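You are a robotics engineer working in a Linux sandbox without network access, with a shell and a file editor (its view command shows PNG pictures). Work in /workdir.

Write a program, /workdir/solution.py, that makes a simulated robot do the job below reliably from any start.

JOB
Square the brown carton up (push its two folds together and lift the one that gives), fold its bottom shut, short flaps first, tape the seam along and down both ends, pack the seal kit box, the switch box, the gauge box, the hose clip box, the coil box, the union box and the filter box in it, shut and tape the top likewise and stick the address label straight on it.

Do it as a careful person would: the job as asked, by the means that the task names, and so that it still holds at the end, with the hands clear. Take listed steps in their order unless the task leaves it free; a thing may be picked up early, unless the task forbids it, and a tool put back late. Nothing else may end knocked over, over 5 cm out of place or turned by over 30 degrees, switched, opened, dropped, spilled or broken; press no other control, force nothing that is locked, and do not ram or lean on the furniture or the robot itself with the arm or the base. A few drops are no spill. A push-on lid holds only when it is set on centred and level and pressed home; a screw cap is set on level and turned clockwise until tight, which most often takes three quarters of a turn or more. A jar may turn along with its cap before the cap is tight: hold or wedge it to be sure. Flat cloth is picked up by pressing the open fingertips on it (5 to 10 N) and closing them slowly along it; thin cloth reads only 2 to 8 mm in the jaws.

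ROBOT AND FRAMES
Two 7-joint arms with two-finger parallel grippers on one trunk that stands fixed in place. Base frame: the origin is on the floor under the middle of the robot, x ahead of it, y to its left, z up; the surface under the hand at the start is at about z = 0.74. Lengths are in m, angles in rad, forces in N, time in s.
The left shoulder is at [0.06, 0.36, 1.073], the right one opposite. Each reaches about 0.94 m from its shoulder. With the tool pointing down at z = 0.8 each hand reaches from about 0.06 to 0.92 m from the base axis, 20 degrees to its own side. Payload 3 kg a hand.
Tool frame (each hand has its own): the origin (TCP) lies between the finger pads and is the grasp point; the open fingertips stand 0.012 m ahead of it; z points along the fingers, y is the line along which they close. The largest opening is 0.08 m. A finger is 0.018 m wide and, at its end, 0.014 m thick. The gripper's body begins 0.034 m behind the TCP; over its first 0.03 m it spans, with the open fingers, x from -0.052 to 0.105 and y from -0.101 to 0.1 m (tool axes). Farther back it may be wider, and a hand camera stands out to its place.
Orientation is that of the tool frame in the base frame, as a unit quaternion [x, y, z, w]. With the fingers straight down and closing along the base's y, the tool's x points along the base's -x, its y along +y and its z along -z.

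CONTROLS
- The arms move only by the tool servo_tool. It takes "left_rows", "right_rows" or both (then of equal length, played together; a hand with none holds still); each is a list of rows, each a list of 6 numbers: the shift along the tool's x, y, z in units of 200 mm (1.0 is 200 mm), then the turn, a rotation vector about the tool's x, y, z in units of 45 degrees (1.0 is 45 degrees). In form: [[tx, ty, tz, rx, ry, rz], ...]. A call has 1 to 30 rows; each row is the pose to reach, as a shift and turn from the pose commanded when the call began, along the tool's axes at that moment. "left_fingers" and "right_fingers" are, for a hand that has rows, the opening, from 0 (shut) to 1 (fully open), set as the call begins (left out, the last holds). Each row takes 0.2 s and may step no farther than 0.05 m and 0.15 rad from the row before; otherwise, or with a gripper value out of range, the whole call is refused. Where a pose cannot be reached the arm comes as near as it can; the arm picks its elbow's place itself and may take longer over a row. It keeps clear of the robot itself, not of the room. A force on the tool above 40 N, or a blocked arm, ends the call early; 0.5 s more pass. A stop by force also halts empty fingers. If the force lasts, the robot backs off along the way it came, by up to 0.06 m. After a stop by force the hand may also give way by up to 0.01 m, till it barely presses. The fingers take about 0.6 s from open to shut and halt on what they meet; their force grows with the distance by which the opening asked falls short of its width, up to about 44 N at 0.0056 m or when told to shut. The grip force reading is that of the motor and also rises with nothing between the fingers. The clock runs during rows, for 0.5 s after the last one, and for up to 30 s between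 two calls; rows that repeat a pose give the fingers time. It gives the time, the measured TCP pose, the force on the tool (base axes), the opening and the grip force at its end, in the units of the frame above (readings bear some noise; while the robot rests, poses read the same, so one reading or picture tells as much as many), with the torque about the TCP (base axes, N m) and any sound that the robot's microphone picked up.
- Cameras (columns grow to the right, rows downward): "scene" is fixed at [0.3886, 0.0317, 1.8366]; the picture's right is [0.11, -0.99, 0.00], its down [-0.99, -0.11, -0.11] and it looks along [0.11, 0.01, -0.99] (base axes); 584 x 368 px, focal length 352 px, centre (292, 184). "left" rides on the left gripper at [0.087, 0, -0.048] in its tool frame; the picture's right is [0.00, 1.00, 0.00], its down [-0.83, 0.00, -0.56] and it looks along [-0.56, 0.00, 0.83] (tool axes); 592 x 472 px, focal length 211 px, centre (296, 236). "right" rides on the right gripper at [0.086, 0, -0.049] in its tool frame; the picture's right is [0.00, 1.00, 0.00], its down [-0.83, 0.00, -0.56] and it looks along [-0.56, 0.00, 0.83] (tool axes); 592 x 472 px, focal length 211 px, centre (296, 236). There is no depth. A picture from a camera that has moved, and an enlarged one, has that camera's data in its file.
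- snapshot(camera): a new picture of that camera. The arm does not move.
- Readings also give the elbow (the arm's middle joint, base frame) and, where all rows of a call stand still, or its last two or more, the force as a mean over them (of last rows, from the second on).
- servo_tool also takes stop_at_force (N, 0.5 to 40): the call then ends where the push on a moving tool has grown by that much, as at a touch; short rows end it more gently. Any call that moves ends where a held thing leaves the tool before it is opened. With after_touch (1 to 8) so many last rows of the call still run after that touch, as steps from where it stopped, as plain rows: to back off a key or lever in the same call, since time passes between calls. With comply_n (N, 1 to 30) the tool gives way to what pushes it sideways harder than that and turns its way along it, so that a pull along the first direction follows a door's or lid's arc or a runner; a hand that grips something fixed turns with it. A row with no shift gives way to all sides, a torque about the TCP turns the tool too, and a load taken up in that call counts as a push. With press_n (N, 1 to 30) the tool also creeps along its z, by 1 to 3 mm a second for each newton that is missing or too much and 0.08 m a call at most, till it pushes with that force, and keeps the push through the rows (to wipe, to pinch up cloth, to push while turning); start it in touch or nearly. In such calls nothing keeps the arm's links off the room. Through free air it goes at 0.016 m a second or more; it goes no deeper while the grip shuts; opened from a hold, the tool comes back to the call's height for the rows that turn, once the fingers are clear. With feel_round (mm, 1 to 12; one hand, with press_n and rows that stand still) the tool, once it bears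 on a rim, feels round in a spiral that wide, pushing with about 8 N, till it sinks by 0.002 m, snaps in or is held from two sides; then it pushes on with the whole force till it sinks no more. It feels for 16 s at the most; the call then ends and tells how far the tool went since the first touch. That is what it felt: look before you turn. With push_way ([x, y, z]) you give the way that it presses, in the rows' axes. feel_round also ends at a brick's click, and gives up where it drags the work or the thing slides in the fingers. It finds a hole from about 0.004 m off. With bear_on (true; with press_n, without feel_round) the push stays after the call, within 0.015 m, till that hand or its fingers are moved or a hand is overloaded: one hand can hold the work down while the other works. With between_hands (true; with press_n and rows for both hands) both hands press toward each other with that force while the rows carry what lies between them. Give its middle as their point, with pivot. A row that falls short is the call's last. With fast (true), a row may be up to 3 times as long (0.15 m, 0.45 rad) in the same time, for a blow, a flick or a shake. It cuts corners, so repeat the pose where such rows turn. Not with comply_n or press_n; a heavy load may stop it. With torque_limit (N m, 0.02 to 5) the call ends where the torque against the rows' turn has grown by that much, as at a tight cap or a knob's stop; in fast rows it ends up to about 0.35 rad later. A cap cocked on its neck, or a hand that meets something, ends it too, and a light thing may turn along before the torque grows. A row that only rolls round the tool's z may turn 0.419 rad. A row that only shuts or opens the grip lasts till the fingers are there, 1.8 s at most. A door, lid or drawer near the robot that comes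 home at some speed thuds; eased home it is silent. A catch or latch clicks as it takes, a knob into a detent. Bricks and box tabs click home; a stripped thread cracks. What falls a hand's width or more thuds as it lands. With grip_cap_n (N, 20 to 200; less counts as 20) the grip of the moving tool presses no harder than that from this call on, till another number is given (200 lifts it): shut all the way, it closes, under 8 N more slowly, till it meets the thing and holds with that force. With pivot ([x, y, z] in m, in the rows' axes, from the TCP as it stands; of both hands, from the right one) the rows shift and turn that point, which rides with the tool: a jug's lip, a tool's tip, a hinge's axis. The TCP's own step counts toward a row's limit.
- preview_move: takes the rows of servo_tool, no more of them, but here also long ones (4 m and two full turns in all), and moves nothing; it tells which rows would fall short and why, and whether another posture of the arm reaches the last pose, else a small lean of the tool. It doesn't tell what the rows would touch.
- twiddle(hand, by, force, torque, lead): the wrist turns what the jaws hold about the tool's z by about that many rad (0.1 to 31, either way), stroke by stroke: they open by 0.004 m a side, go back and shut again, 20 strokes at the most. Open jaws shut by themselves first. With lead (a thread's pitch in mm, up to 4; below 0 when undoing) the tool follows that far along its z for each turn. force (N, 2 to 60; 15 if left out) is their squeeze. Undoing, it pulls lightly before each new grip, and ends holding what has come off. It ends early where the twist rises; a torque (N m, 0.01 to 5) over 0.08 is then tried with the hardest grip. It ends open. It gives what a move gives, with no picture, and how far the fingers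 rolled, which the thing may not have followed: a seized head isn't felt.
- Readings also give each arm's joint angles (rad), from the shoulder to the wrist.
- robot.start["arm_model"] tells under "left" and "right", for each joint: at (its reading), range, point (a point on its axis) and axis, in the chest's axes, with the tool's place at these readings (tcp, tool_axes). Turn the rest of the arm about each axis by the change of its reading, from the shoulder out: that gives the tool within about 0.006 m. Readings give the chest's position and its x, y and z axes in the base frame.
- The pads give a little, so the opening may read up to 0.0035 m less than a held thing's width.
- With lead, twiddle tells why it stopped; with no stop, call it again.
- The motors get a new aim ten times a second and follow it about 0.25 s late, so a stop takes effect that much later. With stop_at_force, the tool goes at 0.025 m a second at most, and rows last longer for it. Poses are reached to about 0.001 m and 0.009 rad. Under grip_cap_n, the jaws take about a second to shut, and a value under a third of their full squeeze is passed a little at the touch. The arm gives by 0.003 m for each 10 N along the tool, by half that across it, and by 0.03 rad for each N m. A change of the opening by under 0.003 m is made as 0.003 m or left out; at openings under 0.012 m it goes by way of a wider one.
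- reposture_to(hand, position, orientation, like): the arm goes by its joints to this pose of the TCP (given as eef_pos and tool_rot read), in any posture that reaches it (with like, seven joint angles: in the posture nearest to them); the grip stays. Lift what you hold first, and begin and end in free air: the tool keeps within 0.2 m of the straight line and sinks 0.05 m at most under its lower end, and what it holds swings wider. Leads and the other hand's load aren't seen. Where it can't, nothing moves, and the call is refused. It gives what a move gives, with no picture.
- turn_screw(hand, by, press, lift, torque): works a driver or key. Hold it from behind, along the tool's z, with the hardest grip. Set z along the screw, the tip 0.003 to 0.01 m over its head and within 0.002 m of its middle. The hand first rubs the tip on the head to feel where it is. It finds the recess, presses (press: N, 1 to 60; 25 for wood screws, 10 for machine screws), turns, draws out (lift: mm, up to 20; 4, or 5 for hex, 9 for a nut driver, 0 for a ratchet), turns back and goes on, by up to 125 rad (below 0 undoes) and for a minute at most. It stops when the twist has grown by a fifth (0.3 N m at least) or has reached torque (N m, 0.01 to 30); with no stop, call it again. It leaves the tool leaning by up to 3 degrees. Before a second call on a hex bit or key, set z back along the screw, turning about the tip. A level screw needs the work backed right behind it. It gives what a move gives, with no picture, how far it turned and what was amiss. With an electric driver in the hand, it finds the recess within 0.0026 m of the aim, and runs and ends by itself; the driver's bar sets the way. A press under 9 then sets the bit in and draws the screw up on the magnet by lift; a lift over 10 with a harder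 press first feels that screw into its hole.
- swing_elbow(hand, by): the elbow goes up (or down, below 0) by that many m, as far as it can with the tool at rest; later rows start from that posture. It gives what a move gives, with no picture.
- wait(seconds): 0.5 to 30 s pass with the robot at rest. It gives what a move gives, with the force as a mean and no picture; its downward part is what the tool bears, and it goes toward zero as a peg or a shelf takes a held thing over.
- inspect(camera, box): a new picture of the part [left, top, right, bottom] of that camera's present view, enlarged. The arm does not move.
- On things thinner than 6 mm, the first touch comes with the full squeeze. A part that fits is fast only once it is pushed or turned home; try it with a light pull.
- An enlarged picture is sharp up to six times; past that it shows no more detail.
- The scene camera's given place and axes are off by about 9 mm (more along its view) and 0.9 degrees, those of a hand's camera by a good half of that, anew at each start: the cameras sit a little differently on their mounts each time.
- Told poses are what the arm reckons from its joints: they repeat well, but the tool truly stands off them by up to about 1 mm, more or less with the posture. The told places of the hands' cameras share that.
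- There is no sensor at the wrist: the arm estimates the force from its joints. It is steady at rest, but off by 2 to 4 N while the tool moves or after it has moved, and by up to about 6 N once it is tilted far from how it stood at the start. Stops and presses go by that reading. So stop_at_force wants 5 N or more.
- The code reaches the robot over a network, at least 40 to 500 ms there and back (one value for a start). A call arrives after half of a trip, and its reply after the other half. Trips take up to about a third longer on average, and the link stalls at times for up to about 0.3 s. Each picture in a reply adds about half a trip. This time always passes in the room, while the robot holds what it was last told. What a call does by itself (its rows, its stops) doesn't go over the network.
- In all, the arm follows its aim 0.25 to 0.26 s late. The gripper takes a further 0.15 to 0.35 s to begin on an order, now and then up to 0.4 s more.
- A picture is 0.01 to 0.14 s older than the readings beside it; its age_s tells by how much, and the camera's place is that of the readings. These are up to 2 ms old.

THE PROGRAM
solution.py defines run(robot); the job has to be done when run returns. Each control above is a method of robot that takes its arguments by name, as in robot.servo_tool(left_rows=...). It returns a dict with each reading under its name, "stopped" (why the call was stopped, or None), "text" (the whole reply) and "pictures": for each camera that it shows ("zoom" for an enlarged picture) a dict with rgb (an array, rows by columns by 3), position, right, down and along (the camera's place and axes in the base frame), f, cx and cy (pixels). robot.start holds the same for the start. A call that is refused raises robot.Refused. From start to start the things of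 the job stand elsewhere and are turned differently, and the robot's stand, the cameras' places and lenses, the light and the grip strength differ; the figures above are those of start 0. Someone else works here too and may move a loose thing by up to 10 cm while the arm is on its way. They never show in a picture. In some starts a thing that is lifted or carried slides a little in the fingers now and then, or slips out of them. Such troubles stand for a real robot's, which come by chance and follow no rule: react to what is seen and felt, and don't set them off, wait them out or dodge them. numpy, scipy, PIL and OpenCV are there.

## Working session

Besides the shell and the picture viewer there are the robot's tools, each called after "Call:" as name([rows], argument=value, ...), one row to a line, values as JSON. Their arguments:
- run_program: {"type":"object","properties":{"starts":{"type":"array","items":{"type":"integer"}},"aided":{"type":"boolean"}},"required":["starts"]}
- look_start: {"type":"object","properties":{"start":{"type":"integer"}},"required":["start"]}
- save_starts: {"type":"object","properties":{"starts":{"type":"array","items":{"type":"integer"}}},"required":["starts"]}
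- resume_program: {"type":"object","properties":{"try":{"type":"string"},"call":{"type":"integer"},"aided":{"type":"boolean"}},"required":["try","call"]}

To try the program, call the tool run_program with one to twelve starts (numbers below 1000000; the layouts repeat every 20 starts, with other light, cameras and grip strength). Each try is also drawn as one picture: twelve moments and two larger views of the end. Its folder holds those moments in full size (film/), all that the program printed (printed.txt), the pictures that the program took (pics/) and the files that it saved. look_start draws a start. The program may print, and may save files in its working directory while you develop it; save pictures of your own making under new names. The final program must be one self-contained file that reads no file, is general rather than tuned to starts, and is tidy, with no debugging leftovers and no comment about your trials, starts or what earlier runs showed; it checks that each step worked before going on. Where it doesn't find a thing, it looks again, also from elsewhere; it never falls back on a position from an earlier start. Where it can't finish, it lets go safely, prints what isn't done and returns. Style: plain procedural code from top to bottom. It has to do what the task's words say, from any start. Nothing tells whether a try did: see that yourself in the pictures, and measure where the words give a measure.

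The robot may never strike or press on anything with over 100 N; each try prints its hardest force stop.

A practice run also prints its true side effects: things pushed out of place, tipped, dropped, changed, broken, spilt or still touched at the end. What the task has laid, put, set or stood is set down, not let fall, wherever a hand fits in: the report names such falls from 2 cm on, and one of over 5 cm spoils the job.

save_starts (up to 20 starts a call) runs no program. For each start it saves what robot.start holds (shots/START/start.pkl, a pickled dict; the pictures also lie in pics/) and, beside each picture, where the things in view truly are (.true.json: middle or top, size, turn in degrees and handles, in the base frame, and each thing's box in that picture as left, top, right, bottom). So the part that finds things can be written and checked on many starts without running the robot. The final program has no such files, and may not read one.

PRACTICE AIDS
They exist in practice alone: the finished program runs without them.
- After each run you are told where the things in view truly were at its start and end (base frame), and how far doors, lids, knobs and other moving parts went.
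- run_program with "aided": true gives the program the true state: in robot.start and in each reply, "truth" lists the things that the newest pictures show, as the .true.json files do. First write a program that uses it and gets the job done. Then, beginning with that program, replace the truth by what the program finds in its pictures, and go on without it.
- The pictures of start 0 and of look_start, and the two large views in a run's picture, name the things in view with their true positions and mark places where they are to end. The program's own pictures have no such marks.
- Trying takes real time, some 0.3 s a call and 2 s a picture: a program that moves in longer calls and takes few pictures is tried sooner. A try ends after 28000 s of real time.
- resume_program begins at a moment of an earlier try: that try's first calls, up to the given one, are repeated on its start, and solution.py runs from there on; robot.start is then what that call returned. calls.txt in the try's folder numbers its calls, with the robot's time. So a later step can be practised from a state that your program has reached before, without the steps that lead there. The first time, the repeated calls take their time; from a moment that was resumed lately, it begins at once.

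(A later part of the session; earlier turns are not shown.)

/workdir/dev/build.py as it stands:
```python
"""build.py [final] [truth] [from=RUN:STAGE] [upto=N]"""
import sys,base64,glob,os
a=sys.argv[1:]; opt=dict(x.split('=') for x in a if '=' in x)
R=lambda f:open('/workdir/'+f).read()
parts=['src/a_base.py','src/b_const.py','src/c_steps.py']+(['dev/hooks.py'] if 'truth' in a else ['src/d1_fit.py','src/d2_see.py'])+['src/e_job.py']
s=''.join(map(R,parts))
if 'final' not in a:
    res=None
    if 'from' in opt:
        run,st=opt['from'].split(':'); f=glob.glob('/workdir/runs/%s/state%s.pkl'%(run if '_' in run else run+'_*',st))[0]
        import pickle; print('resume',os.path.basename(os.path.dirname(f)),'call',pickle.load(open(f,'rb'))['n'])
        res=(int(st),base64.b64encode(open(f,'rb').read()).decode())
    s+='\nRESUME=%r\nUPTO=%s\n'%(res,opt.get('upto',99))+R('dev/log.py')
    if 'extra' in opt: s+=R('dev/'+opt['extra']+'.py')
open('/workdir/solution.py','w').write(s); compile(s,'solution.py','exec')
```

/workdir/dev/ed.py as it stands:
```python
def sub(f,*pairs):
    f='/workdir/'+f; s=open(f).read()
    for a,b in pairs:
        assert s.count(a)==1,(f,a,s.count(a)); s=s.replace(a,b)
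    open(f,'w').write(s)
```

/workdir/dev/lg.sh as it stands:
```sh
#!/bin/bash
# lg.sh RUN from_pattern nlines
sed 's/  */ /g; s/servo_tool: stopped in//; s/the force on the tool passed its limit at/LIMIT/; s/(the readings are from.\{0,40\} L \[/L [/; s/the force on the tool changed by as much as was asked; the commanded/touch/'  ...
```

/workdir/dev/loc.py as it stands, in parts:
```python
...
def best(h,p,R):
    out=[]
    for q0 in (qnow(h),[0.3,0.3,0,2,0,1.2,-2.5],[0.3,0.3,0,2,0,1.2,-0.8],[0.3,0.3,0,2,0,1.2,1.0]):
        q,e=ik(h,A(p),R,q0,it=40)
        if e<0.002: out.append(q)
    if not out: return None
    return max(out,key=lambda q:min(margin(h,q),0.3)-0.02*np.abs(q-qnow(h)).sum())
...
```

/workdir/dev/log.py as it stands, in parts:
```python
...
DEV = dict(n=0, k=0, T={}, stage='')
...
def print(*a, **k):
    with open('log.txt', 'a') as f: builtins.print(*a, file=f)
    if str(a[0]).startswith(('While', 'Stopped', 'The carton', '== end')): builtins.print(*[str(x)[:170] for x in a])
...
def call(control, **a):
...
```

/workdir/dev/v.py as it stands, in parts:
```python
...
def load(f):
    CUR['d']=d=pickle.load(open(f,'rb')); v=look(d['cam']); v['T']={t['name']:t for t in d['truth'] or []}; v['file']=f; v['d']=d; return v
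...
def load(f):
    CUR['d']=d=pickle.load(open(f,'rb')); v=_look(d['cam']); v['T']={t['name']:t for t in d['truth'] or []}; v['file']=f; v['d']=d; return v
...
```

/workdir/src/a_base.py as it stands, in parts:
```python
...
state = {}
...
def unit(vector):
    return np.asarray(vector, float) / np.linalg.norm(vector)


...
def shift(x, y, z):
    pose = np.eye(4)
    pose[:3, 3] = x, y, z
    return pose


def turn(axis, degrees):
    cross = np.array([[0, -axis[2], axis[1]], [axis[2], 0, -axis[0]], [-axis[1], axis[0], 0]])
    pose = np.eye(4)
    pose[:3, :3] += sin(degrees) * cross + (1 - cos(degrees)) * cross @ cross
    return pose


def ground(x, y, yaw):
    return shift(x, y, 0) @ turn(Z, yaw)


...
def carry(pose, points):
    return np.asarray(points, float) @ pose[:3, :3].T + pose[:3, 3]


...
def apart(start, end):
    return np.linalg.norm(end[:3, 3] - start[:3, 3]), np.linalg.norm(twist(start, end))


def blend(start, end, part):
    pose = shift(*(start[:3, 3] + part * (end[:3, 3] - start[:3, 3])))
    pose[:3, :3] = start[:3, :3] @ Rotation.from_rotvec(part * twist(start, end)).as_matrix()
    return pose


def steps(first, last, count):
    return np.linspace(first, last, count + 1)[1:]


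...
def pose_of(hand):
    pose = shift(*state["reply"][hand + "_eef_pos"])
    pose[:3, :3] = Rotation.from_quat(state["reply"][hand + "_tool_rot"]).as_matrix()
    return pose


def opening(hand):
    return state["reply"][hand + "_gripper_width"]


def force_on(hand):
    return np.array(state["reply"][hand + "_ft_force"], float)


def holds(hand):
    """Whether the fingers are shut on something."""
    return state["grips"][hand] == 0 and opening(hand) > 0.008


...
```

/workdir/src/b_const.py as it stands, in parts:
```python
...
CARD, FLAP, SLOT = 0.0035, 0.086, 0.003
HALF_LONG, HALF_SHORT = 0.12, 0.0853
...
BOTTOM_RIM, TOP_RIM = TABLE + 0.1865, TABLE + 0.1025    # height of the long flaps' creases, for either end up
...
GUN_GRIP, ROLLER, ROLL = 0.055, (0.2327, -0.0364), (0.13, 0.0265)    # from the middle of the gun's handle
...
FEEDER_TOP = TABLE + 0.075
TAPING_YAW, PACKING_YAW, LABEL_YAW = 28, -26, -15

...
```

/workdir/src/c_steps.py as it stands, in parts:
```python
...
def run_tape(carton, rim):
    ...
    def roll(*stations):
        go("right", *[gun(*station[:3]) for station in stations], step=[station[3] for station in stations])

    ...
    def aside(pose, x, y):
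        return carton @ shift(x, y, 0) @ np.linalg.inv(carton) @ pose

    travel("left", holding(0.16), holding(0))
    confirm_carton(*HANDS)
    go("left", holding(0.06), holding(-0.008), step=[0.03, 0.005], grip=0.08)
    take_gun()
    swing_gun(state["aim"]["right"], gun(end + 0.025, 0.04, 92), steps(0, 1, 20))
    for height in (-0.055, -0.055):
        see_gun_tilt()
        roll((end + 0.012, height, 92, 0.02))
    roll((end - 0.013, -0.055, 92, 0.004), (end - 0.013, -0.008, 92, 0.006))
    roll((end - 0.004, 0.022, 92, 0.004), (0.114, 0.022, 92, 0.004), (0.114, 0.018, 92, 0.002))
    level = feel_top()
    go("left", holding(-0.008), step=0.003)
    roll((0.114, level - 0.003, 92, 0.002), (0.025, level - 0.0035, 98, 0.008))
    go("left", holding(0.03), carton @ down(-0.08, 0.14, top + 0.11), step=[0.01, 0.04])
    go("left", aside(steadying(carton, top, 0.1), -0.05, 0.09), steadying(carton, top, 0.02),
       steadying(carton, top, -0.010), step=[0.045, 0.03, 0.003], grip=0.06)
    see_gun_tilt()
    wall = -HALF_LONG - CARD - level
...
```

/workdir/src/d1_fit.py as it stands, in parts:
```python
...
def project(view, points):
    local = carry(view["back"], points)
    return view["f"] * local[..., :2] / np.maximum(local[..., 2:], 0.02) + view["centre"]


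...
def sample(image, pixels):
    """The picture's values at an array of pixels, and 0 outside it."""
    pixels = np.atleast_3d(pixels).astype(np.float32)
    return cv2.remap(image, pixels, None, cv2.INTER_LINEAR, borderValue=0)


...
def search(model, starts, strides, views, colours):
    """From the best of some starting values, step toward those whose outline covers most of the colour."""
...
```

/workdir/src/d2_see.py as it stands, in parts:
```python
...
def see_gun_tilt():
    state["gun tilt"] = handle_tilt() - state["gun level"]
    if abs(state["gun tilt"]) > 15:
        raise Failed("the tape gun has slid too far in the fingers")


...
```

Call:
resume_program(try="093_start14", call=102, aided=true)

```text
start 14: the program ran to its end; ended at 292 s after 57 calls; force stops 0; side effects: spares carton back bottom is still touched; spares carton front bottom is still touched; pk gun is still touched; picture: runs/094_start14/film.png
truly, at the start (base frame, m): brown carton middle [0.553, 0.011, 0.742], turned -91.0 degrees; seal kit box middle [0.536, 0.5, 0.752], turned 119.0 degrees; brown carton inside top [0.509, 0.011, 0.828], turned -91.0 degrees; switch box middle [0.55, 0.246, 0.754], turned -60.0 degrees; gauge box middle [0.778, 0.225, 0.758], turned -169.0 degrees; hose clip box middle [0.443, 0.237, 0.755], turned 67.0 degrees; coil box middle [0.663, 0.438, 0.76], turned 39.0 degrees; union box middle [0.764, 0.391, 0.753], turned 114.0 degrees; filter box middle [0.545, 0.393, 0.759], turned 160.0 degrees; address label middle [0.914, -0.21, 0.815], turned -103.0 degrees; brown carton back top flap middle [0.646, -0.16, 0.752], turned to 0.0 degrees (shut 90.0, open 0.0); brown carton back wall middle [0.552, -0.159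, 0.752], turned to 178.0 degrees (shut 90.0, open 0.0); brown carton front top flap middle [0.647, 0.01, 0.742], turned to 0.0 degrees (shut 90.0, open 0.0); blue tape gun middle [0.579, -0.403, 0.769], turned 5.0 degrees; brown carton back bottom flap middle [0.458, -0.158, 0.752], turned to 0.0 degrees (shut 90.0, open 0.0); brown carton left top flap middle [0.644, 0.045, 0.749], turned to 0.0 degrees (shut 90.0, open 0.0)
truly, at the end (base frame, m): brown carton middle [0.504, -0.023, 0.876], turned -151.0 degrees; seal kit box middle [0.536, 0.5, 0.752], turned 119.0 degrees; brown carton inside top [0.546, -0.099, 0.921], turned -151.0 degrees; switch box middle [0.55, 0.246, 0.754], turned -60.0 degrees; gauge box middle [0.778, 0.225, 0.758], turned -169.0 degrees; hose clip box middle [0.443, 0.237, 0.755], turned 67.0 degrees; coil box middle [0.663, 0.438, 0.76], turned 39.0 degrees; union box middle [0.764, 0.391, 0.753], turned 114.0 degrees; filter box middle [0.545, 0.393, 0.759], turned 160.0 degrees; address label middle [0.914, -0.21, 0.815], turned -103.0 degrees; brown carton right bottom flap middle [0.476, -0.139, 0.923], turned to 90.0 degrees (shut 90.0, open 0.0); blue tape gun middle [0.696, -0.019, 1.086], turned -152.0 degrees; brown carton right wall middle [0.438, -0.159, 0.876], turned to 89.2 degrees (shut 90.0, open 0.0); brown carton back bottom flap middle [0.565, -0.139, 0.927], turned to 89.6 degrees (shut 90.0, open 0.0); brown carton front bottom flap middle [0.525, -0.061, 0.927], turned to 90.3 degrees (shut 90.0, open 0.0); brown carton back wall middle [0.586, -0.177, 0.876], turned to 90.8 degrees (shut 90.0, open 0.0)
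truly, parts that move: brown carton back top flap turns from 90 (shut) to 0 (open) degrees: 0 at the start, 0 to 0.7 on the way, 0.7 at the end; brown carton back wall turns from 90 (shut) to 0 (open) degrees: 178 at the start, 45.8 to 178 on the way, 90.8 at the end; brown carton front top flap turns from 90 (shut) to 0 (open) degrees: 0 at the start, 0 to 1.4 on the way, 1 at the end; brown carton back bottom flap turns from 90 (shut) to 0 (open) degrees: 0 at the start, 0 to 89.7 on the way, 89.6 at the end; brown carton left top flap turns from 90 (shut) to 0 (open) degrees: 0 at the start, 0 to 0 on the way, -0 at the end; brown carton front bottom flap turns from 90 (shut) to 0 (open) degrees: 0 at the start, -0.2 to 90.3 on the way, 90.3 at the end; brown carton left bottom flap turns from 90 (shut) to 0 (open) degrees: 0 at the start, 0 to 146.4 on the way, 90 at the end; brown carton left wall turns from 90 (shut) to 0 (open) degrees: 2 at the start, 2 to 134.2 on the way, 89.2 at the end
== end: call 159 t=292
```

```bash
cd /workdir; dev/lg.sh 094_start14 'stage 5' 40 220
```

```text
== stage 5 taping the bottom: call 102 t=228
 gun [ 0.486 -0.427 5.065] err [-1.1 1. ] 0.1
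 roller [-147.148 -385.352 -138.769] aim [-147.22 -385.504 -138. ] F [ 0.563 0.602 -2.6 ] FL [ 0.767 0.146 14.9 ] [-0.11, 0.384, -0.016, 2.429, 0.042, 0.328, -0.253]
 gun tilt 1.7
 roller [ 10.602 0.56 -53.439] aim [ 12. -0. -55.] F [4.38 2.944 1.4 ] FL [ 0.777 0.369 13.8 ] [0.023, 1.007, 0.326, 1.019, 1.173, 1.728, 1.185]
 gun tilt 1.7
 roller [ 10.59 0.46 -53.436] aim [ 12. -0. -55.] F [4.38 2.944 1.4 ] FL [ 0.777 0.369 13.8 ] [0.023, 1.007, 0.326, 1.019, 1.173, 1.728, 1.185]
 roller [ 4.461 0.546 -53.636] aim [ 5.75 -0. -55. ] F [4.215 2.235 0. ] FL [ 0.913 0.408 13.9 ] [0.012, 0.976, 0.325, 1.07, 1.175, 1.723, 1.164]
 roller [ -1.753 0.557 -53.739] aim [ -0.5 0. -55. ] F [ 2.962 1.215 -0.3 ] FL [ 0.913 0.408 13.8 ] [0.003, 0.949, 0.325, 1.117, 1.176, 1.719, 1.145]
 roller [ -3.356 0.486 -53.324] aim [ -6.75 -0. -55. ] F [ 7.556 1.867 -1.1 ] FL [ 0.874 0.544 13.9 ] [-0.005, 0.922, 0.326, 1.161, 1.178, 1.714, 1.11]
 roller [ -8.404 0.532 -53.365] aim [-13. 0. -55.] F [ 9.236 3.45 -0.2 ] FL [ 0.592 0.243 13.9 ] [-0.014, 0.899, 0.326, 1.199, 1.18, 1.712, 1.091]
 roller [ -8.885 0.192 -44.572] aim [-13. 0. -45.6] F [ 7.547 1.643 -1.6 ] FL [ 0.418 0.34 13.9 ] [-0.017, 0.887, 0.33, 1.201, 1.182, 1.714, 1.103]
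 roller [ -8.839 0.535 -35.447] aim [-13. 0. -36.2] F [ 7.226 1.478 -1.6 ] FL [ 0.379 0.476 13.9 ] [-0.019, 0.873, 0.333, 1.203, 1.185, 1.716, 1.115]
 roller [ -9.069 0.001 -25.729] aim [-13. 0. -26.8] F [ 7.012 1.711 -1.7 ] FL [ 0.33 0.389 13.9 ] [-0.023, 0.86, 0.337, 1.201, 1.187, 1.719, 1.127]
 roller [ -9.568 0.133 -16.6 ] aim [-13. 0. -17.4] F [ 5.973 1.487 -1.2 ] FL [ 0.466 0.427 13.9 ] [-0.023, 0.853, 0.34, 1.194, 1.19, 1.723, 1.147]
 roller [-9.456 0.212 -6.724] aim [-13. 0. -8.] F [ 6.556 2.537 -3. ] FL [ 0.379 0.476 13.9 ] [-0.026, 0.84, 0.344, 1.196, 1.194, 1.724, 1.157]
 roller [-9.719 0.372 -0.943] aim [-11.2 -0. -2. ] F [ 5.885 2.566 -2.6 ] FL [ 0.33 0.389 13.9 ] [-0.024, 0.84, 0.346, 1.183, 1.196, 1.728, 1.176]
 roller [-9.338 0.733 5.846] aim [-9.4 -0. 4. ] F [4.341 2.05 1.8 ] FL [ 0.456 0.204 13.9 ] [-0.023, 0.84, 0.347, 1.169, 1.197, 1.73, 1.197]
 roller [-7.733 0.344 11.297] aim [-7.6 -0. 10. ] F [ 3.166 2.817 -1.6 ] FL [ 0.592 0.243 13.9 ] [-0.023, 0.843, 0.349, 1.154, 1.197, 1.733, 1.211]
 roller [-5.779 0.851 17.195] aim [-5.8 -0. 16. ] F [ 2.709 2.613 -2.5 ] FL [ 0.554 0.379 14. ] [-0.019, 0.846, 0.351, 1.134, 1.199, 1.735, 1.227]
 roller [-3.653 0.481 23.797] aim [-4. -0. 22.] F [ 1.631 1.496 -2.1 ] FL [ 0.505 0.292 13.9 ] [-0.017, 0.848, 0.354, 1.119, 1.201, 1.737, 1.241]
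 roller [-12.733 0.481 23.495] aim [-12.5 0. 22. ] F [4.331 2.857 1.1 ] FL [ 0.554 0.379 13.9 ] [-0.031, 0.81, 0.354, 1.18, 1.204, 1.735, 1.216]
 roller [-20.282 -0.008 23.497] aim [-21. 0. 22.] F [3.35 1.914 0.6 ] FL [ 0.505 0.292 13.9 ] [-0.044, 0.778, 0.354, 1.229, 1.206, 1.735, 1.199]
 roller [-21.242 0.401 19.795] aim [-21. 0. 18.] F [3.088 3.089 2.2 ] FL [ 0.418 0.34 14. ] [-0.044, 0.78, 0.354, 1.237, 1.204, 1.733, 1.19]
== end: call 159 t=292
```

```bash
cd /workdir; cat > dev/x2.py <<'E'

_go2 = go
def tr(tag):
    Ci = np.linalg.inv(state['carton']); DEV['tag'] = 'x'
    T = {}
    for cam in ('right', 'left'):
        T.update({t['name']: t for t in call('snapshot', camera=cam)['truth']})
    for n in ('brown carton', 'blue tape gun', 'brown carton left wall', 'brown carton right wall', 'brown carton left bottom flap', 'brown carton front bottom flap'):
        if n in T: print('      T', n, 1000 * carry(Ci, T[n]['centre']), *[1000 * carry(np.linalg.inv(pose_of('right')), h) for h in T[n].get('handles') or [] if 'gun' in n], 1000 * carry(np.linalg.inv(pose_of('right')), T[n]['centre']) if 'gun' in n else '')
def go(hand, *poses, **o):
    if hand == 'right' and holds('right') and 'gun home' in state and len(poses) <= 3 and poses and 'touch' not in o:
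        st = np.broadcast_to(o.get('step', 0.045), len(poses))
        for p, s in zip(poses, st):
            a = state['aim']['right']
            n = int(np.clip(apart(a, p)[0] / 0.006, 1, 4)) if s < 0.005 else 1
            for part in steps(0, 1, n):
                _go2(hand, blend(a, p, part), step=s)
                call('wait', seconds=0.5)
                Ci = np.linalg.inv(state['carton'])
                off = np.linalg.inv(shift(ROLLER[0] - GUN_GRIP, -ROLLER[1], 0) @ turn(Y, -state["gun tilt"]))
                print('   roller', 1000 * ((Ci @ pose_of('right') @ off)[:3, 3] - [0.135, 0, BOTTOM_RIM + CARD]),
                      'F', Ci[:3, :3] @ force_on('right'), 'Tq', Ci[:3, :3] @ state['reply']['right_wrist_torque'], opening('right'), state['reply']['right_grasp_force'])
            if s < 0.021 and p[2, 3] > 0.9: tr('')
            if s == 0.006: raise SystemExit
        return False
    return _go2(hand, *poses, **o)
E
python3 dev/build.py from=093_start14:5 extra=x2
```

```text
resume 093_start14 call 102
```

Call:
resume_program(try="093_start14", call=102, aided=true)

```text
start 14: the program ran to its end; ended at 269 s after 39 calls; force stops 0; side effects: spares carton back bottom is still touched; spares carton front bottom is still touched; pk gun is still touched; picture: runs/095_start14/film.png
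truly, at the start (base frame, m): brown carton middle [0.553, 0.011, 0.742], turned -91.0 degrees; seal kit box middle [0.536, 0.5, 0.752], turned 119.0 degrees; brown carton inside top [0.509, 0.011, 0.828], turned -91.0 degrees; switch box middle [0.55, 0.246, 0.754], turned -60.0 degrees; gauge box middle [0.778, 0.225, 0.758], turned -169.0 degrees; hose clip box middle [0.443, 0.237, 0.755], turned 67.0 degrees; coil box middle [0.663, 0.438, 0.76], turned 39.0 degrees; union box middle [0.764, 0.391, 0.753], turned 114.0 degrees; filter box middle [0.545, 0.393, 0.759], turned 160.0 degrees; address label middle [0.914, -0.21, 0.815], turned -103.0 degrees; brown carton back top flap middle [0.646, -0.16, 0.752], turned to 0.0 degrees (shut 90.0, open 0.0); brown carton back wall middle [0.552, -0.159, 0.752], turned to 178.0 degrees (shut 90.0, open 0.0); brown carton front top flap middle [0.647, 0.01, 0.742], turned to 0.0 degrees (shut 90.0, open 0.0); blue tape gun middle [0.579, -0.403, 0.769], turned 5.0 degrees; brown carton back bottom flap middle [0.458, -0.158, 0.752], turned to 0.0 degrees (shut 90.0, open 0.0); brown carton left top flap middle [0.644, 0.045, 0.749], turned to 0.0 degrees (shut 90.0, open 0.0)
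truly, at the end (base frame, m): brown carton middle [0.504, -0.024, 0.877], turned -151.0 degrees; seal kit box middle [0.536, 0.5, 0.752], turned 119.0 degrees; brown carton inside top [0.546, -0.1, 0.921], turned -151.0 degrees; switch box middle [0.55, 0.246, 0.754], turned -60.0 degrees; gauge box middle [0.778, 0.225, 0.758], turned -169.0 degrees; hose clip box middle [0.443, 0.237, 0.755], turned 67.0 degrees; coil box middle [0.663, 0.438, 0.76], turned 39.0 degrees; union box middle [0.764, 0.391, 0.753], turned 114.0 degrees; filter box middle [0.545, 0.393, 0.759], turned 160.0 degrees; address label middle [0.914, -0.21, 0.815], turned -103.0 degrees; brown carton right bottom flap middle [0.477, -0.139, 0.923], turned to 90.0 degrees (shut 90.0, open 0.0); blue tape gun middle [0.705, -0.012, 1.061], turned 60.0 degrees; brown carton right wall middle [0.439, -0.16, 0.876], turned to 89.2 degrees (shut 90.0, open 0.0); brown carton back bottom flap middle [0.565, -0.14, 0.927], turned to 90.2 degrees (shut 90.0, open 0.0); brown carton front bottom flap middle [0.525, -0.062, 0.927], turned to 90.3 degrees (shut 90.0, open 0.0); brown carton back wall middle [0.586, -0.178, 0.877], turned to 90.8 degrees (shut 90.0, open 0.0)
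truly, parts that move: brown carton back top flap turns from 90 (shut) to 0 (open) degrees: 0 at the start, 0 to 0 on the way, 0 at the end; brown carton back wall turns from 90 (shut) to 0 (open) degrees: 178 at the start, 90.8 to 178 on the way, 90.8 at the end; brown carton front top flap turns from 90 (shut) to 0 (open) degrees: 0 at the start, 0 to 0 on the way, 0 at the end; brown carton back bottom flap turns from 90 (shut) to 0 (open) degrees: 0 at the start, 0 to 90.2 on the way, 90.2 at the end; brown carton left top flap turns from 90 (shut) to 0 (open) degrees: 0 at the start, 0 to 0 on the way, 0 at the end; brown carton front bottom flap turns from 90 (shut) to 0 (open) degrees: 51.9 at the start, 51.9 to 90.3 on the way, 90.3 at the end; brown carton right bottom flap turns from 90 (shut) to 0 (open) degrees: 89.5 at the start, 89.5 to 90 on the way, 90 at the end; brown carton right wall turns from 90 (shut) to 0 (open) degrees: 89.2 at the start, 89.2 to 89.2 on the way, 89.2 at the end
== end: call 141 t=268
```

```bash
cd /workdir; dev/lg.sh 095_start14 'stage 5' 40 220
```

```text
== stage 5 taping the bottom: call 102 t=228
 gun [ 0.487 -0.427 5.095] err [-0.2 1.1] 0.1
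 roller [-146.886 -387.054 -136.982] F [ 1.253 1.02 -3. ] Tq [-0.041 0.503 0.03 ] 0.0221 22.2
 roller [ 11.585 -0.323 -55.738] F [3.04 1.972 0.8 ] Tq [-0.457 0.082 -0.01 ] 0.0221 21.9
 T brown carton [ 1.457 85.866 876. ] 
 T blue tape gun [ 204.476 -1.697 1012. ] [55.166 0.202 -3.913] [-38.326 17.367 -0.957]
 T brown carton right wall [-121.391 -1.481 876. ] 
 T brown carton front bottom flap [ 1.37 42.45 927. ] 
 roller [ 10.827 -0.11 -55.279] F [3.244 1.516 0.4 ] Tq [-0.362 0.007 0.08 ] 0.0221 21.2
 T brown carton [ 1.457 85.866 876. ] 
 T blue tape gun [ 204.476 -1.697 1013. ] [55.902 0.062 -3.456] [-37.547 17.58 -1.337]
 T brown carton right wall [-121.391 -1.481 876. ] 
 T brown carton front bottom flap [ 1.37 42.45 927. ] 
 roller [ 4.999 -0.306 -55.179] F [3.292 3.663 0.4 ] Tq [-0.389 0.021 -0.01 ] 0.0221 21.9
 roller [ -1.45 -0.385 -55.379] F [ 3.078 2.866 -0.9 ] Tq [-0.196 0.12 0.09 ] 0.0221 21.9
 roller [ -2.844 -0.551 -55.899] F [ 7.682 1.682 -0.4 ] Tq [-0.249 -0.594 0.12 ] 0.0221 21.9
 roller [ -8.05 -0.869 -55.426] F [ 7.031 3.187 -0.9 ] Tq [-0.241 -0.598 0.09 ] 0.0224 21.6
 T brown carton [ 1.457 85.866 876. ] 
 T blue tape gun [ 183.399 -2.576 1014. ] [55.054 -1.987 -3.004] [-37.733 18.657 -1.416]
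 T brown carton right wall [-121.391 -1.481 876. ] 
 T brown carton front bottom flap [ 1.37 42.45 927. ] 
 roller [-8.573 -0.258 -8.645] F [ 5.779 2.167 -3.1 ] Tq [-0.022 -0.617 -0.14 ] 0.0224 21.3
 T brown carton [ 1.457 85.866 877. ] 
 T blue tape gun [ 183.01 -1.216 1061. ] [55.259 -2.229 -2.75 ] [-37.528 18.854 -0.506]
 T brown carton right wall [-121.391 -1.481 876. ] 
 T brown carton front bottom flap [ 1.37 42.45 927. ] 
== end: call 141 t=268
```

```bash
cd /workdir; grep -rhoE "(grasp_force|gf|grip)[=: ']+[0-9.]+" runs/0[3-7]*/printed.txt 2>/dev/null | sort | uniq -c | sort -rn | head -12; ls dev; for r in 071 072 073 074 075; do ls -d runs/${r}_*; done; grep -h -m12 -i "F\b\|force" runs/073*/printed.txt runs/073*/log.txt 2>/dev/null | head -30 | cut -c1-200
```

```text
      9 grasp_force: 0.0
      6 grasp_force: 0.1
      1 grasp_force: 38.8
      1 grasp_force: 30.2
      1 grasp_force: 0.2
body.py
brief.sh
build.py
collect.py
dry.py
ed.py
grid.py
gunlog.py
hooks.py
inhand.py
kin.py
kinlib.py
lab.py
layouts.py
lg.sh
lib0.py
loc.py
log.py
mk.sh
mont.py
o.py
off.py
p1.py
p10.py
p11.py
p12.py
p13.py
p14.py
p15.py
p16.py
p17.py
p18.py
p19.py
p2.py
p20.py
p21.py
p22.py
p3.py
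p4.py
p5.py
p6.py
p7.py
p8.py
p9.py
peek.py
pv.py
sq.py
sq2.py
steps.py
sw.py
sw2.py
tour.py
tp.py
tri.py
truth20.pkl
v.py
x1.py
x2.py
runs/071_start6
runs/072_start6
runs/073_start6
runs/074_start6
runs/075_start6
      gun 111 roller [  28. -415. -164.] [56.  0. -2.] 0 F [1. 2. 4.] T [ 0.41  0.24 -0.1 ] L 11.6 {'front': [1.6, 88.7], 'right wall': [-121.9, 1.4], 'back wall': [-1.1, -85.0]} 0.4
      gun 112 roller [  27. -415. -141.] [56.  0. -2.] 0 F [ 2.  0. -4.] T [ 0.33  0.52 -0.02] L 11.5 {'front': [1.6, 88.7], 'right wall': [-121.9, 1.4], 'back wall': [-1.1, -85.0]} 0.4
      gun 115 roller [159.  -1.  39.] [56.  0. -1.] 90 F [-0. -0. -3.] T [-0.05 -0.15  0.09] L 11.8 {'front': [2.2, 89.6], 'right wall': [-121.4, 2.3], 'back wall': [-0.6, -84.1]} 0.4
      gun 116 roller [134.  -1. -88.] [56.  1. -1.] 90 F [ 0.  0. -6.] T [ 0.03  0.11 -0.01] L 11.9 {'front': [2.2, 89.6], 'right wall': [-121.4, 2.3], 'back wall': [-0.6, -84.1]} 0.4
      gun 117 roller [133.  -1. -72.] [56.  0. -2.] 90 F [-1. -1. -7.] T [-0.19  0.1   0.06] L 12.0 {'front': [2.2, 89.6], 'right wall': [-121.4, 2.3], 'back wall': [-0.6, -84.1]} 0.4
      gun 118 roller [132.  -0. -56.] [56. -0. -2.] 90 F [ 2.  0. -5.] T [-0.22  0.02 -0.48] L 11.8 {'front': [2.2, 89.6], 'right wall': [-121.4, 2.3], 'back wall': [-0.6, -84.1]} 0.4
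      gun 119 roller [132.  -1. -41.] [56. -0. -1.] 90 F [ 5. -1. -5.] T [-0.06  0.04 -0.63] L 11.6 {'front': [1.6, 88.7], 'right wall': [-121.4, 2.3], 'back wall': [-0.6, -84.1]} 0.4
      gun 120 roller [131.  -1. -25.] [56. -0. -1.] 90 F [ 5.  1. -6.] T [-0.07  0.07 -0.86] L 11.8 {'front': [0.8, 89.3], 'right wall': [-121.9, 1.4], 'back wall': [-1.9, -84.5]} 0.4
      gun 121 roller [130.  -1.  -9.] [56.  0. -1.] 90 F [ 5.  1. -6.] T [-0.23  0.05 -0.89] L 12.3 {'front': [0.8, 89.3], 'right wall': [-122.8, 1.9], 'back wall': [-1.9, -84.5]} 0.4
      gun 122 roller [26. -1. 12.] [56. -0. -2.] 90 F [ 2.  1. -0.] T [0.07 0.07 0.13] L 11.3 {'front': [2.2, 89.6], 'right wall': [-121.4, 2.3], 'back wall': [-0.6, -84.1]} 0.4
      gun 123 roller [28. -0. 50.] [56. -1. -2.] 90 F [ 0. -0. -5.] T [ 0.03 -0.04  0.02] L 12.1 {'front': [2.2, 89.6], 'right wall': [-121.4, 2.3], 'back wall': [-0.6, -84.1]} 0.4
```

```bash
cd /workdir; grep -rn -B3 -A1 "grasp_force: 3[08]" runs/0[0-7]*/printed.txt | cut -c1-150 | head -14; grep -n "grasp_force" dev/*.py | cut -c1-220; grep -h -m3 -E "g ?(=|:)? ?[0-9]" runs/03[24]*/printed.txt | cut -c1-220 | head
```

```text
runs/032_start15/printed.txt-17-right_ft_force: [-0.2, -0.8, -7.6]
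runs/032_start15/printed.txt-18-right_wrist_torque: [0.58, 0.13, -0.05]
runs/032_start15/printed.txt-19-right_gripper_width: 0.022
runs/032_start15/printed.txt:20:right_grasp_force: 38.8
runs/032_start15/printed.txt-21-right_joint angles: [-0.314, 0.86, 0.538, 1.365, 1.26, 1.304, 1.105]
--
runs/055_start15/printed.txt-18-left_ft_force: [0.0, 2.2, -0.9]
runs/055_start15/printed.txt-19-left_wrist_torque: [-0.07, -0.01, 0.03]
runs/055_start15/printed.txt-20-left_gripper_width: 0.0
runs/055_start15/printed.txt:21:left_grasp_force: 30.2
runs/055_start15/printed.txt-22-left_joint angles: [-0.077, 0.44, 0.922, 2.011, -0.489, 0.436, -3.054]
dev/inhand.py:8:            if state['reply'][h + '_grasp_force'] > 15 and opening(h) > 0.01:
dev/lib0.py:99:        print('   ', h, r[h + '_eef_pos'], 'F', r[h + '_ft_force'], 'T', r[h + '_wrist_torque'], 'w', r[h + '_gripper_width'], 'g', r[h + '_grasp_force'], 'q', r[h + '_joint angles'])
dev/lib0.py:123:    r=S['r']; print(tag,'t=%.1f'%r['t'],(r['stopped'] or '')[:60],r[h+'_eef_pos'],'F',r[h+'_ft_force'],'T',r[h+'_wrist_torque'],'w',r[h+'_gripper_width'],'g',r[h+'_grasp_force'],[v for k, v in r.items() i
dev/x2.py:22:                      'F', Ci[:3, :3] @ force_on('right'), 'Tq', Ci[:3, :3] @ state['reply']['right_wrist_torque'], opening('right'), state['reply']['right_grasp_force'])
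```

```bash
cd /workdir; ls runs/093_start14 | grep -i gun | head -5; python3 - <<'E'
import pickle,cv2,numpy as np,glob
a=cv2.imdecode(pickle.load(open(sorted(glob.glob('/workdir/runs/093_start14/*confirmgun*'))[0],'rb'))['png'],1)
b=cv2.imdecode(pickle.load(open(sorted(glob.glob('/workdir/runs/093_start14/*seeguntilt*'))[0],'rb'))['png'],1)
a=cv2.resize(a[130:400,180:420],None,fx=2.6,fy=2.6,interpolation=cv2.INTER_CUBIC); b=cv2.resize(b[200:470,160:440],None,fx=2.6,fy=2.6,interpolation=cv2.INTER_CUBIC)
cv2.imwrite('/tmp/a.png',np.hstack([a,b]))
E
```

```text
v025_seegun_right.pkl
v108_seegun_right.pkl
v110_confirmgun_right.pkl
v117_seeguntilt_right.pkl
v119_seeguntilt_right.pkl
```

View /tmp/a.png

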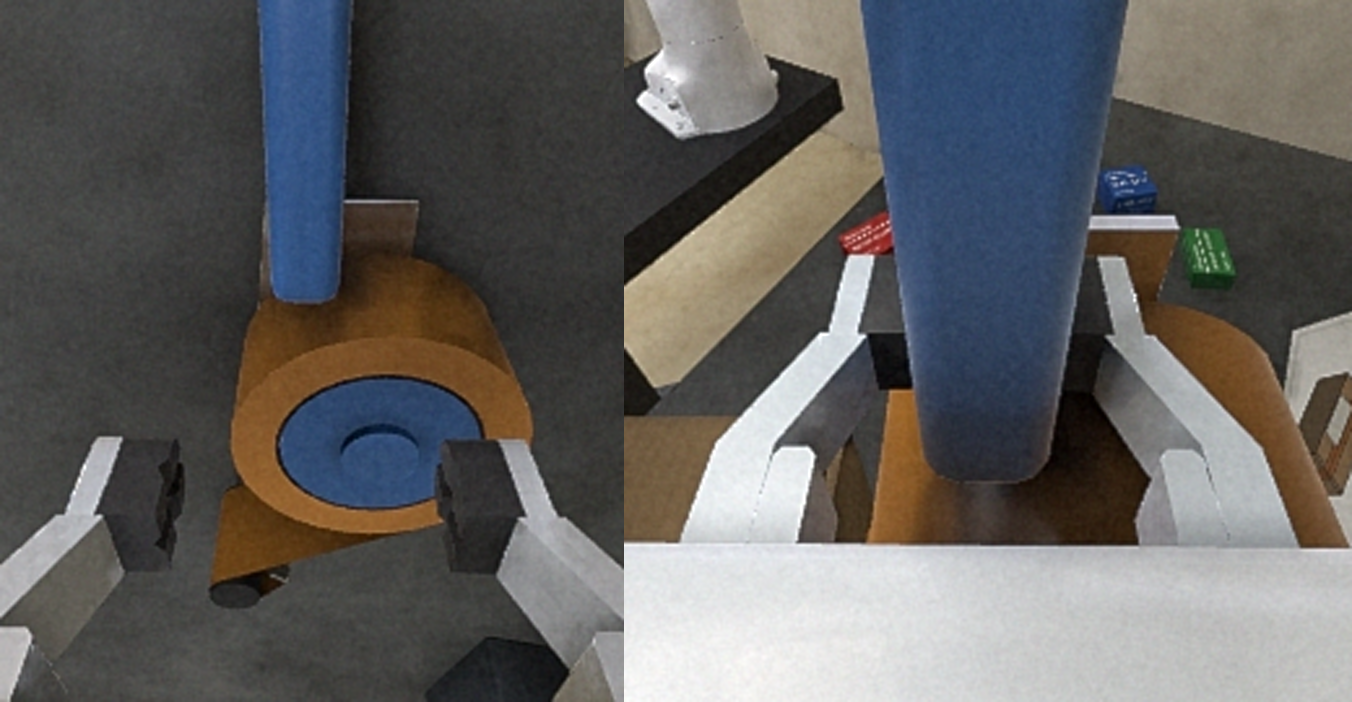

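```bash
cd /workdir; python3 - <<'E'
exec(open('dev/ed.py').read())
sub('src/c_steps.py',('''    for height in (-0.055, -0.055):
        see_gun_tilt()
        roll((end + 0.012, height, 92, 0.02))
    roll((end - 0.013, -0.055, 92, 0.004), (end - 0.013, -0.008, 92, 0.006))
    roll((end - 0.004, 0.022, 92, 0.004),''','''    for lean in (92, FAR_LEAN):
        see_gun_tilt()
        roll((end + 0.012, -0.055, lean, 0.02))
    roll((end - FAR_PUSH, -0.055, FAR_LEAN, 0.004), (end - FAR_PUSH, -0.008, FAR_LEAN, 0.006))
    roll((end - 0.004, 0.022, 92, 0.004),'''))
sub('src/b_const.py',('TAPING_YAW, PACKING_YAW','FAR_LEAN, FAR_PUSH = 92, 0.013\nTAPING_YAW, PACKING_YAW'))
E
cat > dev/x2.py <<'E'

VARIANTS = iter([(80, 0.013, 0.055), (68, 0.013, 0.055), (68, 0.013, 0.060), (92, 0.016, 0.064), (68, 0.016, 0.064)])
_rt = run_tape
def run_tape(c, rim):
    global FAR_LEAN, FAR_PUSH, GUN_GRIP
    FAR_LEAN, FAR_PUSH, GUN_GRIP = next(VARIANTS); print('VARIANT', FAR_LEAN, FAR_PUSH, GUN_GRIP)
    _rt(c, rim)
_go2 = go
def go(hand, *poses, **o):
    r = _go2(hand, *poses, **o)
    if hand == 'right' and holds('right') and 'gun home' in state and o.get('step') in ([0.02], [0.004, 0.006]):
        Ci = np.linalg.inv(state['carton'])
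        off = np.linalg.inv(shift(ROLLER[0] - GUN_GRIP, -ROLLER[1], 0) @ turn(Y, -state["gun tilt"]))
        print('   roller', 1000 * ((Ci @ pose_of('right') @ off)[:3, 3] - [0.135, 0, BOTTOM_RIM + CARD]),
                      'F', Ci[:3, :3] @ force_on('right'), 'Tq', Ci[:3, :3] @ state['reply']['right_wrist_torque'], opening('right'), state['reply']['right_grasp_force'])
    return r
E
python3 dev/build.py from=093_start14:5 upto=5 extra=x2
```

```text
resume 093_start14 call 102
```

Call:
resume_program(try="093_start14", call=102, aided=true)

```text
start 14: the program ran to its end; ended at 652 s after 193 calls; force stops 0; side effects: none; picture: runs/096_start14/film.png
truly, at the start (base frame, m): brown carton middle [0.553, 0.011, 0.742], turned -91.0 degrees; seal kit box middle [0.536, 0.5, 0.752], turned 119.0 degrees; brown carton inside top [0.509, 0.011, 0.828], turned -91.0 degrees; switch box middle [0.55, 0.246, 0.754], turned -60.0 degrees; gauge box middle [0.778, 0.225, 0.758], turned -169.0 degrees; hose clip box middle [0.443, 0.237, 0.755], turned 67.0 degrees; coil box middle [0.663, 0.438, 0.76], turned 39.0 degrees; union box middle [0.764, 0.391, 0.753], turned 114.0 degrees; filter box middle [0.545, 0.393, 0.759], turned 160.0 degrees; address label middle [0.914, -0.21, 0.815], turned -103.0 degrees; brown carton back top flap middle [0.646, -0.16, 0.752], turned to 0.0 degrees (shut 90.0, open 0.0); brown carton back wall middle [0.552, -0.159, 0.752], turned to 178.0 degrees (shut 90.0, open 0.0); brown carton front top flap middle [0.647, 0.01, 0.742], turned to 0.0 degrees (shut 90.0, open 0.0); blue tape gun middle [0.579, -0.403, 0.769], turned 5.0 degrees; brown carton back bottom flap middle [0.458, -0.158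, 0.752], turned to 0.0 degrees (shut 90.0, open 0.0); brown carton left top flap middle [0.644, 0.045, 0.749], turned to 0.0 degrees (shut 90.0, open 0.0)
truly, at the end (base frame, m): brown carton middle [0.514, -0.025, 0.876], turned -149.0 degrees; seal kit box middle [0.536, 0.5, 0.752], turned 119.0 degrees; brown carton inside top [0.56, -0.099, 0.921], turned -149.0 degrees; switch box middle [0.55, 0.246, 0.754], turned -60.0 degrees; gauge box middle [0.778, 0.225, 0.758], turned -169.0 degrees; hose clip box middle [0.443, 0.237, 0.755], turned 67.0 degrees; coil box middle [0.663, 0.438, 0.76], turned 39.0 degrees; union box middle [0.764, 0.391, 0.753], turned 114.0 degrees; filter box middle [0.545, 0.393, 0.759], turned 160.0 degrees; address label middle [0.914, -0.21, 0.815], turned -103.0 degrees; brown carton right bottom flap middle [0.492, -0.141, 0.923], turned to 89.9 degrees (shut 90.0, open 0.0); brown carton front bottom flap middle [0.537, -0.062, 0.927], turned to 90.2 degrees (shut 90.0, open 0.0); brown carton right wall middle [0.455, -0.163, 0.876], turned to 89.2 degrees (shut 90.0, open 0.0); brown carton back bottom flap middle [0.58, -0.137, 0.927], turned to 90.0 degrees (shut 90.0, open 0.0); brown carton left bottom flap middle [0.626, -0.058, 0.923], turned to 89.9 degrees (shut 90.0, open 0.0); brown carton back wall middle [0.603, -0.174, 0.876], turned to 90.8 degrees (shut 90.0, open 0.0)
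truly, parts that move: brown carton back top flap turns from 90 (shut) to 0 (open) degrees: 0 at the start, 0 to 0 on the way, 0 at the end; brown carton back wall turns from 90 (shut) to 0 (open) degrees: 178 at the start, 90.8 to 178 on the way, 90.8 at the end; brown carton front top flap turns from 90 (shut) to 0 (open) degrees: 0 at the start, -2 to 1 on the way, -0.3 at the end; brown carton back bottom flap turns from 90 (shut) to 0 (open) degrees: 0 at the start, 0 to 90.3 on the way, 90 at the end; brown carton left top flap turns from 90 (shut) to 0 (open) degrees: 0 at the start, 0 to 0 on the way, -0 at the end; brown carton front bottom flap turns from 90 (shut) to 0 (open) degrees: 51.9 at the start, 51.9 to 90.3 on the way, 90.2 at the end; brown carton right bottom flap turns from 90 (shut) to 0 (open) degrees: 89.5 at the start, 89.5 to 90 on the way, 89.9 at the end; brown carton right wall turns from 90 (shut) to 0 (open) degrees: 89.2 at the start, 89.2 to 89.2 on the way, 89.2 at the end
== end: call 295 t=652
```

```bash
cd /workdir; dev/lg.sh 096_start14 'stage 5' 60 150 | grep -v 'touch\|gun \['
```

```text
== stage 5 taping the bottom: call 102 t=228
VARIANT 80 0.013 0.055
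 roller [ 13.287 -1.96 -54.332] F [4.429 2.002 0.9 ] Tq [-0.434 0.104 0.36 ] 0.0221 22.0
 roller [ 12.132 -2.479 -54.797] F [ 3.71 2.973 -0.4 ] Tq [-0.272 0.128 -0.01 ] 0.0221 22.3
 roller [-6.869 -3.02 -7.585] F [ 5.458 2.002 -1.9 ] Tq [-0.313 -0.604 -0.07 ] 0.0221 22.4
 carton bottom up [ 0.546 -0.097 29.459] rack 89.1 [90. 83. 87. 86.] share 0.93 err [ 40.9 -73.5] 0.5
 tape False
VARIANT 68 0.013 0.055
 roller [ 10.925 0.163 -55.043] F [3.747 2.363 1. ] Tq [-0.531 0.036 0.21 ] 0.0221 22.2
 roller [ 11.261 1.113 -55.199] F [ 2.876 2.855 -1. ] Tq [-0.281 0.296 0.15 ] 0.0221 21.9
 roller [-11.613 1.02 -7.057] F [ 5.2 1.886 -1.7 ] Tq [-0.131 -0.293 -0.08 ] 0.0224 21.8
 carton bottom up [ 0.55 -0.098 30.278] rack 89.2 [90. 84. 90. 90.] share 0.93 err [ 40.9 -73.9] 0.3
 tape False
VARIANT 68 0.013 0.06
 roller [ 12.495 -1.261 -55.446] F [4.471 1.906 0.5 ] Tq [-0.384 0.016 0.22 ] 0.0221 21.2
 roller [ 12.082 -1.306 -55.503] F [ 4.269 1.56 -1.5 ] Tq [-0.23 0.042 0.15 ] 0.0221 22.1
 roller [-9.778 -1.698 -8.16 ] F [ 3.988 0.682 -2.6 ] Tq [-0.191 -0.109 -0.13 ] 0.0224 22.1
 carton bottom up [ 0.553 -0.098 30.922] rack 89.3 [90. 84. 90. 90.] share 0.92 err [ 42.5 -73.7] -0.1
 tape False
VARIANT 92 0.016 0.064
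 roller [ 11.022 1.124 -55.043] F [ 2.006 0.43 -0.1 ] Tq [-0.388 0.034 -0.04 ] 0.0221 21.8
 roller [ 11.235 1.177 -54.471] F [3.291 2.575 0.2 ] Tq [-0.439 0.123 0.1 ] 0.0221 21.9
 roller [-12.646 0.296 -7.299] F [ 7.408 1.274 -2. ] Tq [-0.252 -0.595 0.05 ] 0.0228 22.5
 carton bottom up [ 0.557 -0.098 31.581] rack 89.1 [90. 80. 90. 90.] share 0.91 err [ 43.3 -73.1] 0.6
 tape True
== end: call 295 t=652
```

```bash
cd /workdir; cat > dev/far.py <<'E'
import pickle,cv2,numpy as np,glob,sys
ims=[]
for r in sys.argv[1:]:
  for f in sorted(glob.glob('/workdir/runs/%s*/*seetape*'%r))[2::3]:
    im=cv2.imdecode(pickle.load(open(f,'rb'))['png'],1)[160:300,220:380]
    im=(255*(im/255.)**0.6).astype(np.uint8); im=cv2.resize(im,None,fx=1.6,fy=1.6,interpolation=cv2.INTER_CUBIC)
    cv2.putText(im,f.split('/')[-2],(3,13),0,0.42,(0,255,255),1); ims.append(im)
while len(ims)>6 and len(ims)%6: ims.append(0*ims[0])
cv2.imwrite('/tmp/a.png',np.vstack([np.hstack(ims[i:i+6]) for i in range(0,len(ims),6)]))
E
python3 dev/far.py 096
```

```text
(no output)
```

View /tmp/a.png

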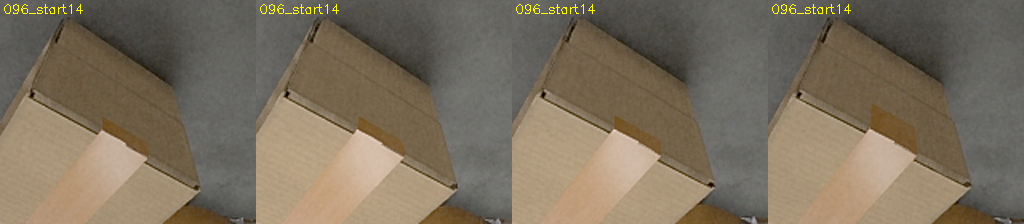

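```bash
cd /workdir; cat > dev/tab.py <<'E'
"""length of the tape tabs on the far and near ends"""
exec(open('/workdir/dev/v.py').read())
import re
def tabs(views,carton,rim):
    top=rim+CARD; out=[]; zs=np.arange(0.004,0.08,0.002)
    for end in (1,-1):
        points=[[end*(HALF_LONG+CARD),0,top-z] for z in zs]; best=np.zeros(len(zs))
        for view in views:
            facing = unit(carry(np.linalg.inv(view["back"] @ carton), [0, 0, 0]) - points[0]) @ (end*X)
            l,m,r=(sample(view["hsv"][..., 1] * view["free"],project(view, carry(carton, np.add(points, y * Y)))[None])[0] for y in (0.055, 0, -0.055))
            if facing>0.15: best=np.maximum(best,m-np.maximum(np.maximum(l,r),0.38))
        out.append(int(4+2*(best>max(0.05,0.5*best.max())).sum()))
    return out
for d in sorted(glob.glob('runs/0[89]*'))+sorted(glob.glob('runs/1*')):
    fs=sorted(glob.glob(d+'/*seetape*'))
    if not fs or (len(sys.argv)>1 and not any(a in d for a in sys.argv[1:])): continue
    st=pickle.load(open(sorted(glob.glob(d+'/state*.pkl'))[-1],'rb'))['state']; state.update(mounts=st['mounts'],greys=st['greys'])
    L=open(d+'/log.txt').read().split('\n'); poses=[]
    for i,l in enumerate(L):
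        if l.strip().startswith('tape'):
            p=[x for x in L[:i] if x.strip().startswith('carton')][-1]; poses.append((ground(*map(float,re.search(r'\[(.*?)\]',p).group(1).split())),BOTTOM_RIM if 'bottom' in p else TOP_RIM,l.split()[-1]))
    print(d[5:],*[('B' if rim==BOTTOM_RIM else 'T')+res[0]+str(tabs([load(f) for f in fs[3*k:3*k+3]],C,rim)) for k,(C,rim,res) in enumerate(poses)])
E
python3 dev/tab.py 2>&1 | cut -c1-150
```

```text
082_start1 BT[62, 62] TT[78, 80]
082_start10 BT[60, 62] TT[78, 80]
082_start3 BT[60, 64] TT[74, 80]
089_start11 BF[62, 62] BF[62, 62] BF[60, 62] BF[58, 62] BT[56, 62] TT[74, 80]
089_start2 BT[58, 62] TT[76, 80]
089_start4 BT[56, 64] TT[74, 80]
089_start5 BT[60, 62] TT[80, 80]
089_start8 BT[58, 64] TT[78, 80]
089_start9 BT[58, 62] TT[76, 80]
093_start12 BT[58, 62]
093_start14 BF[4, 62] BF[6, 62] BF[6, 62] BF[4, 62] BF[4, 62]
093_start15 BT[60, 62] TT[80, 80]
093_start16 BT[58, 62] TT[80, 80]
093_start17 BT[54, 64] TT[76, 80]
096_start14 BF[20, 62] BF[22, 62] BF[20, 62] BT[42, 62]
```

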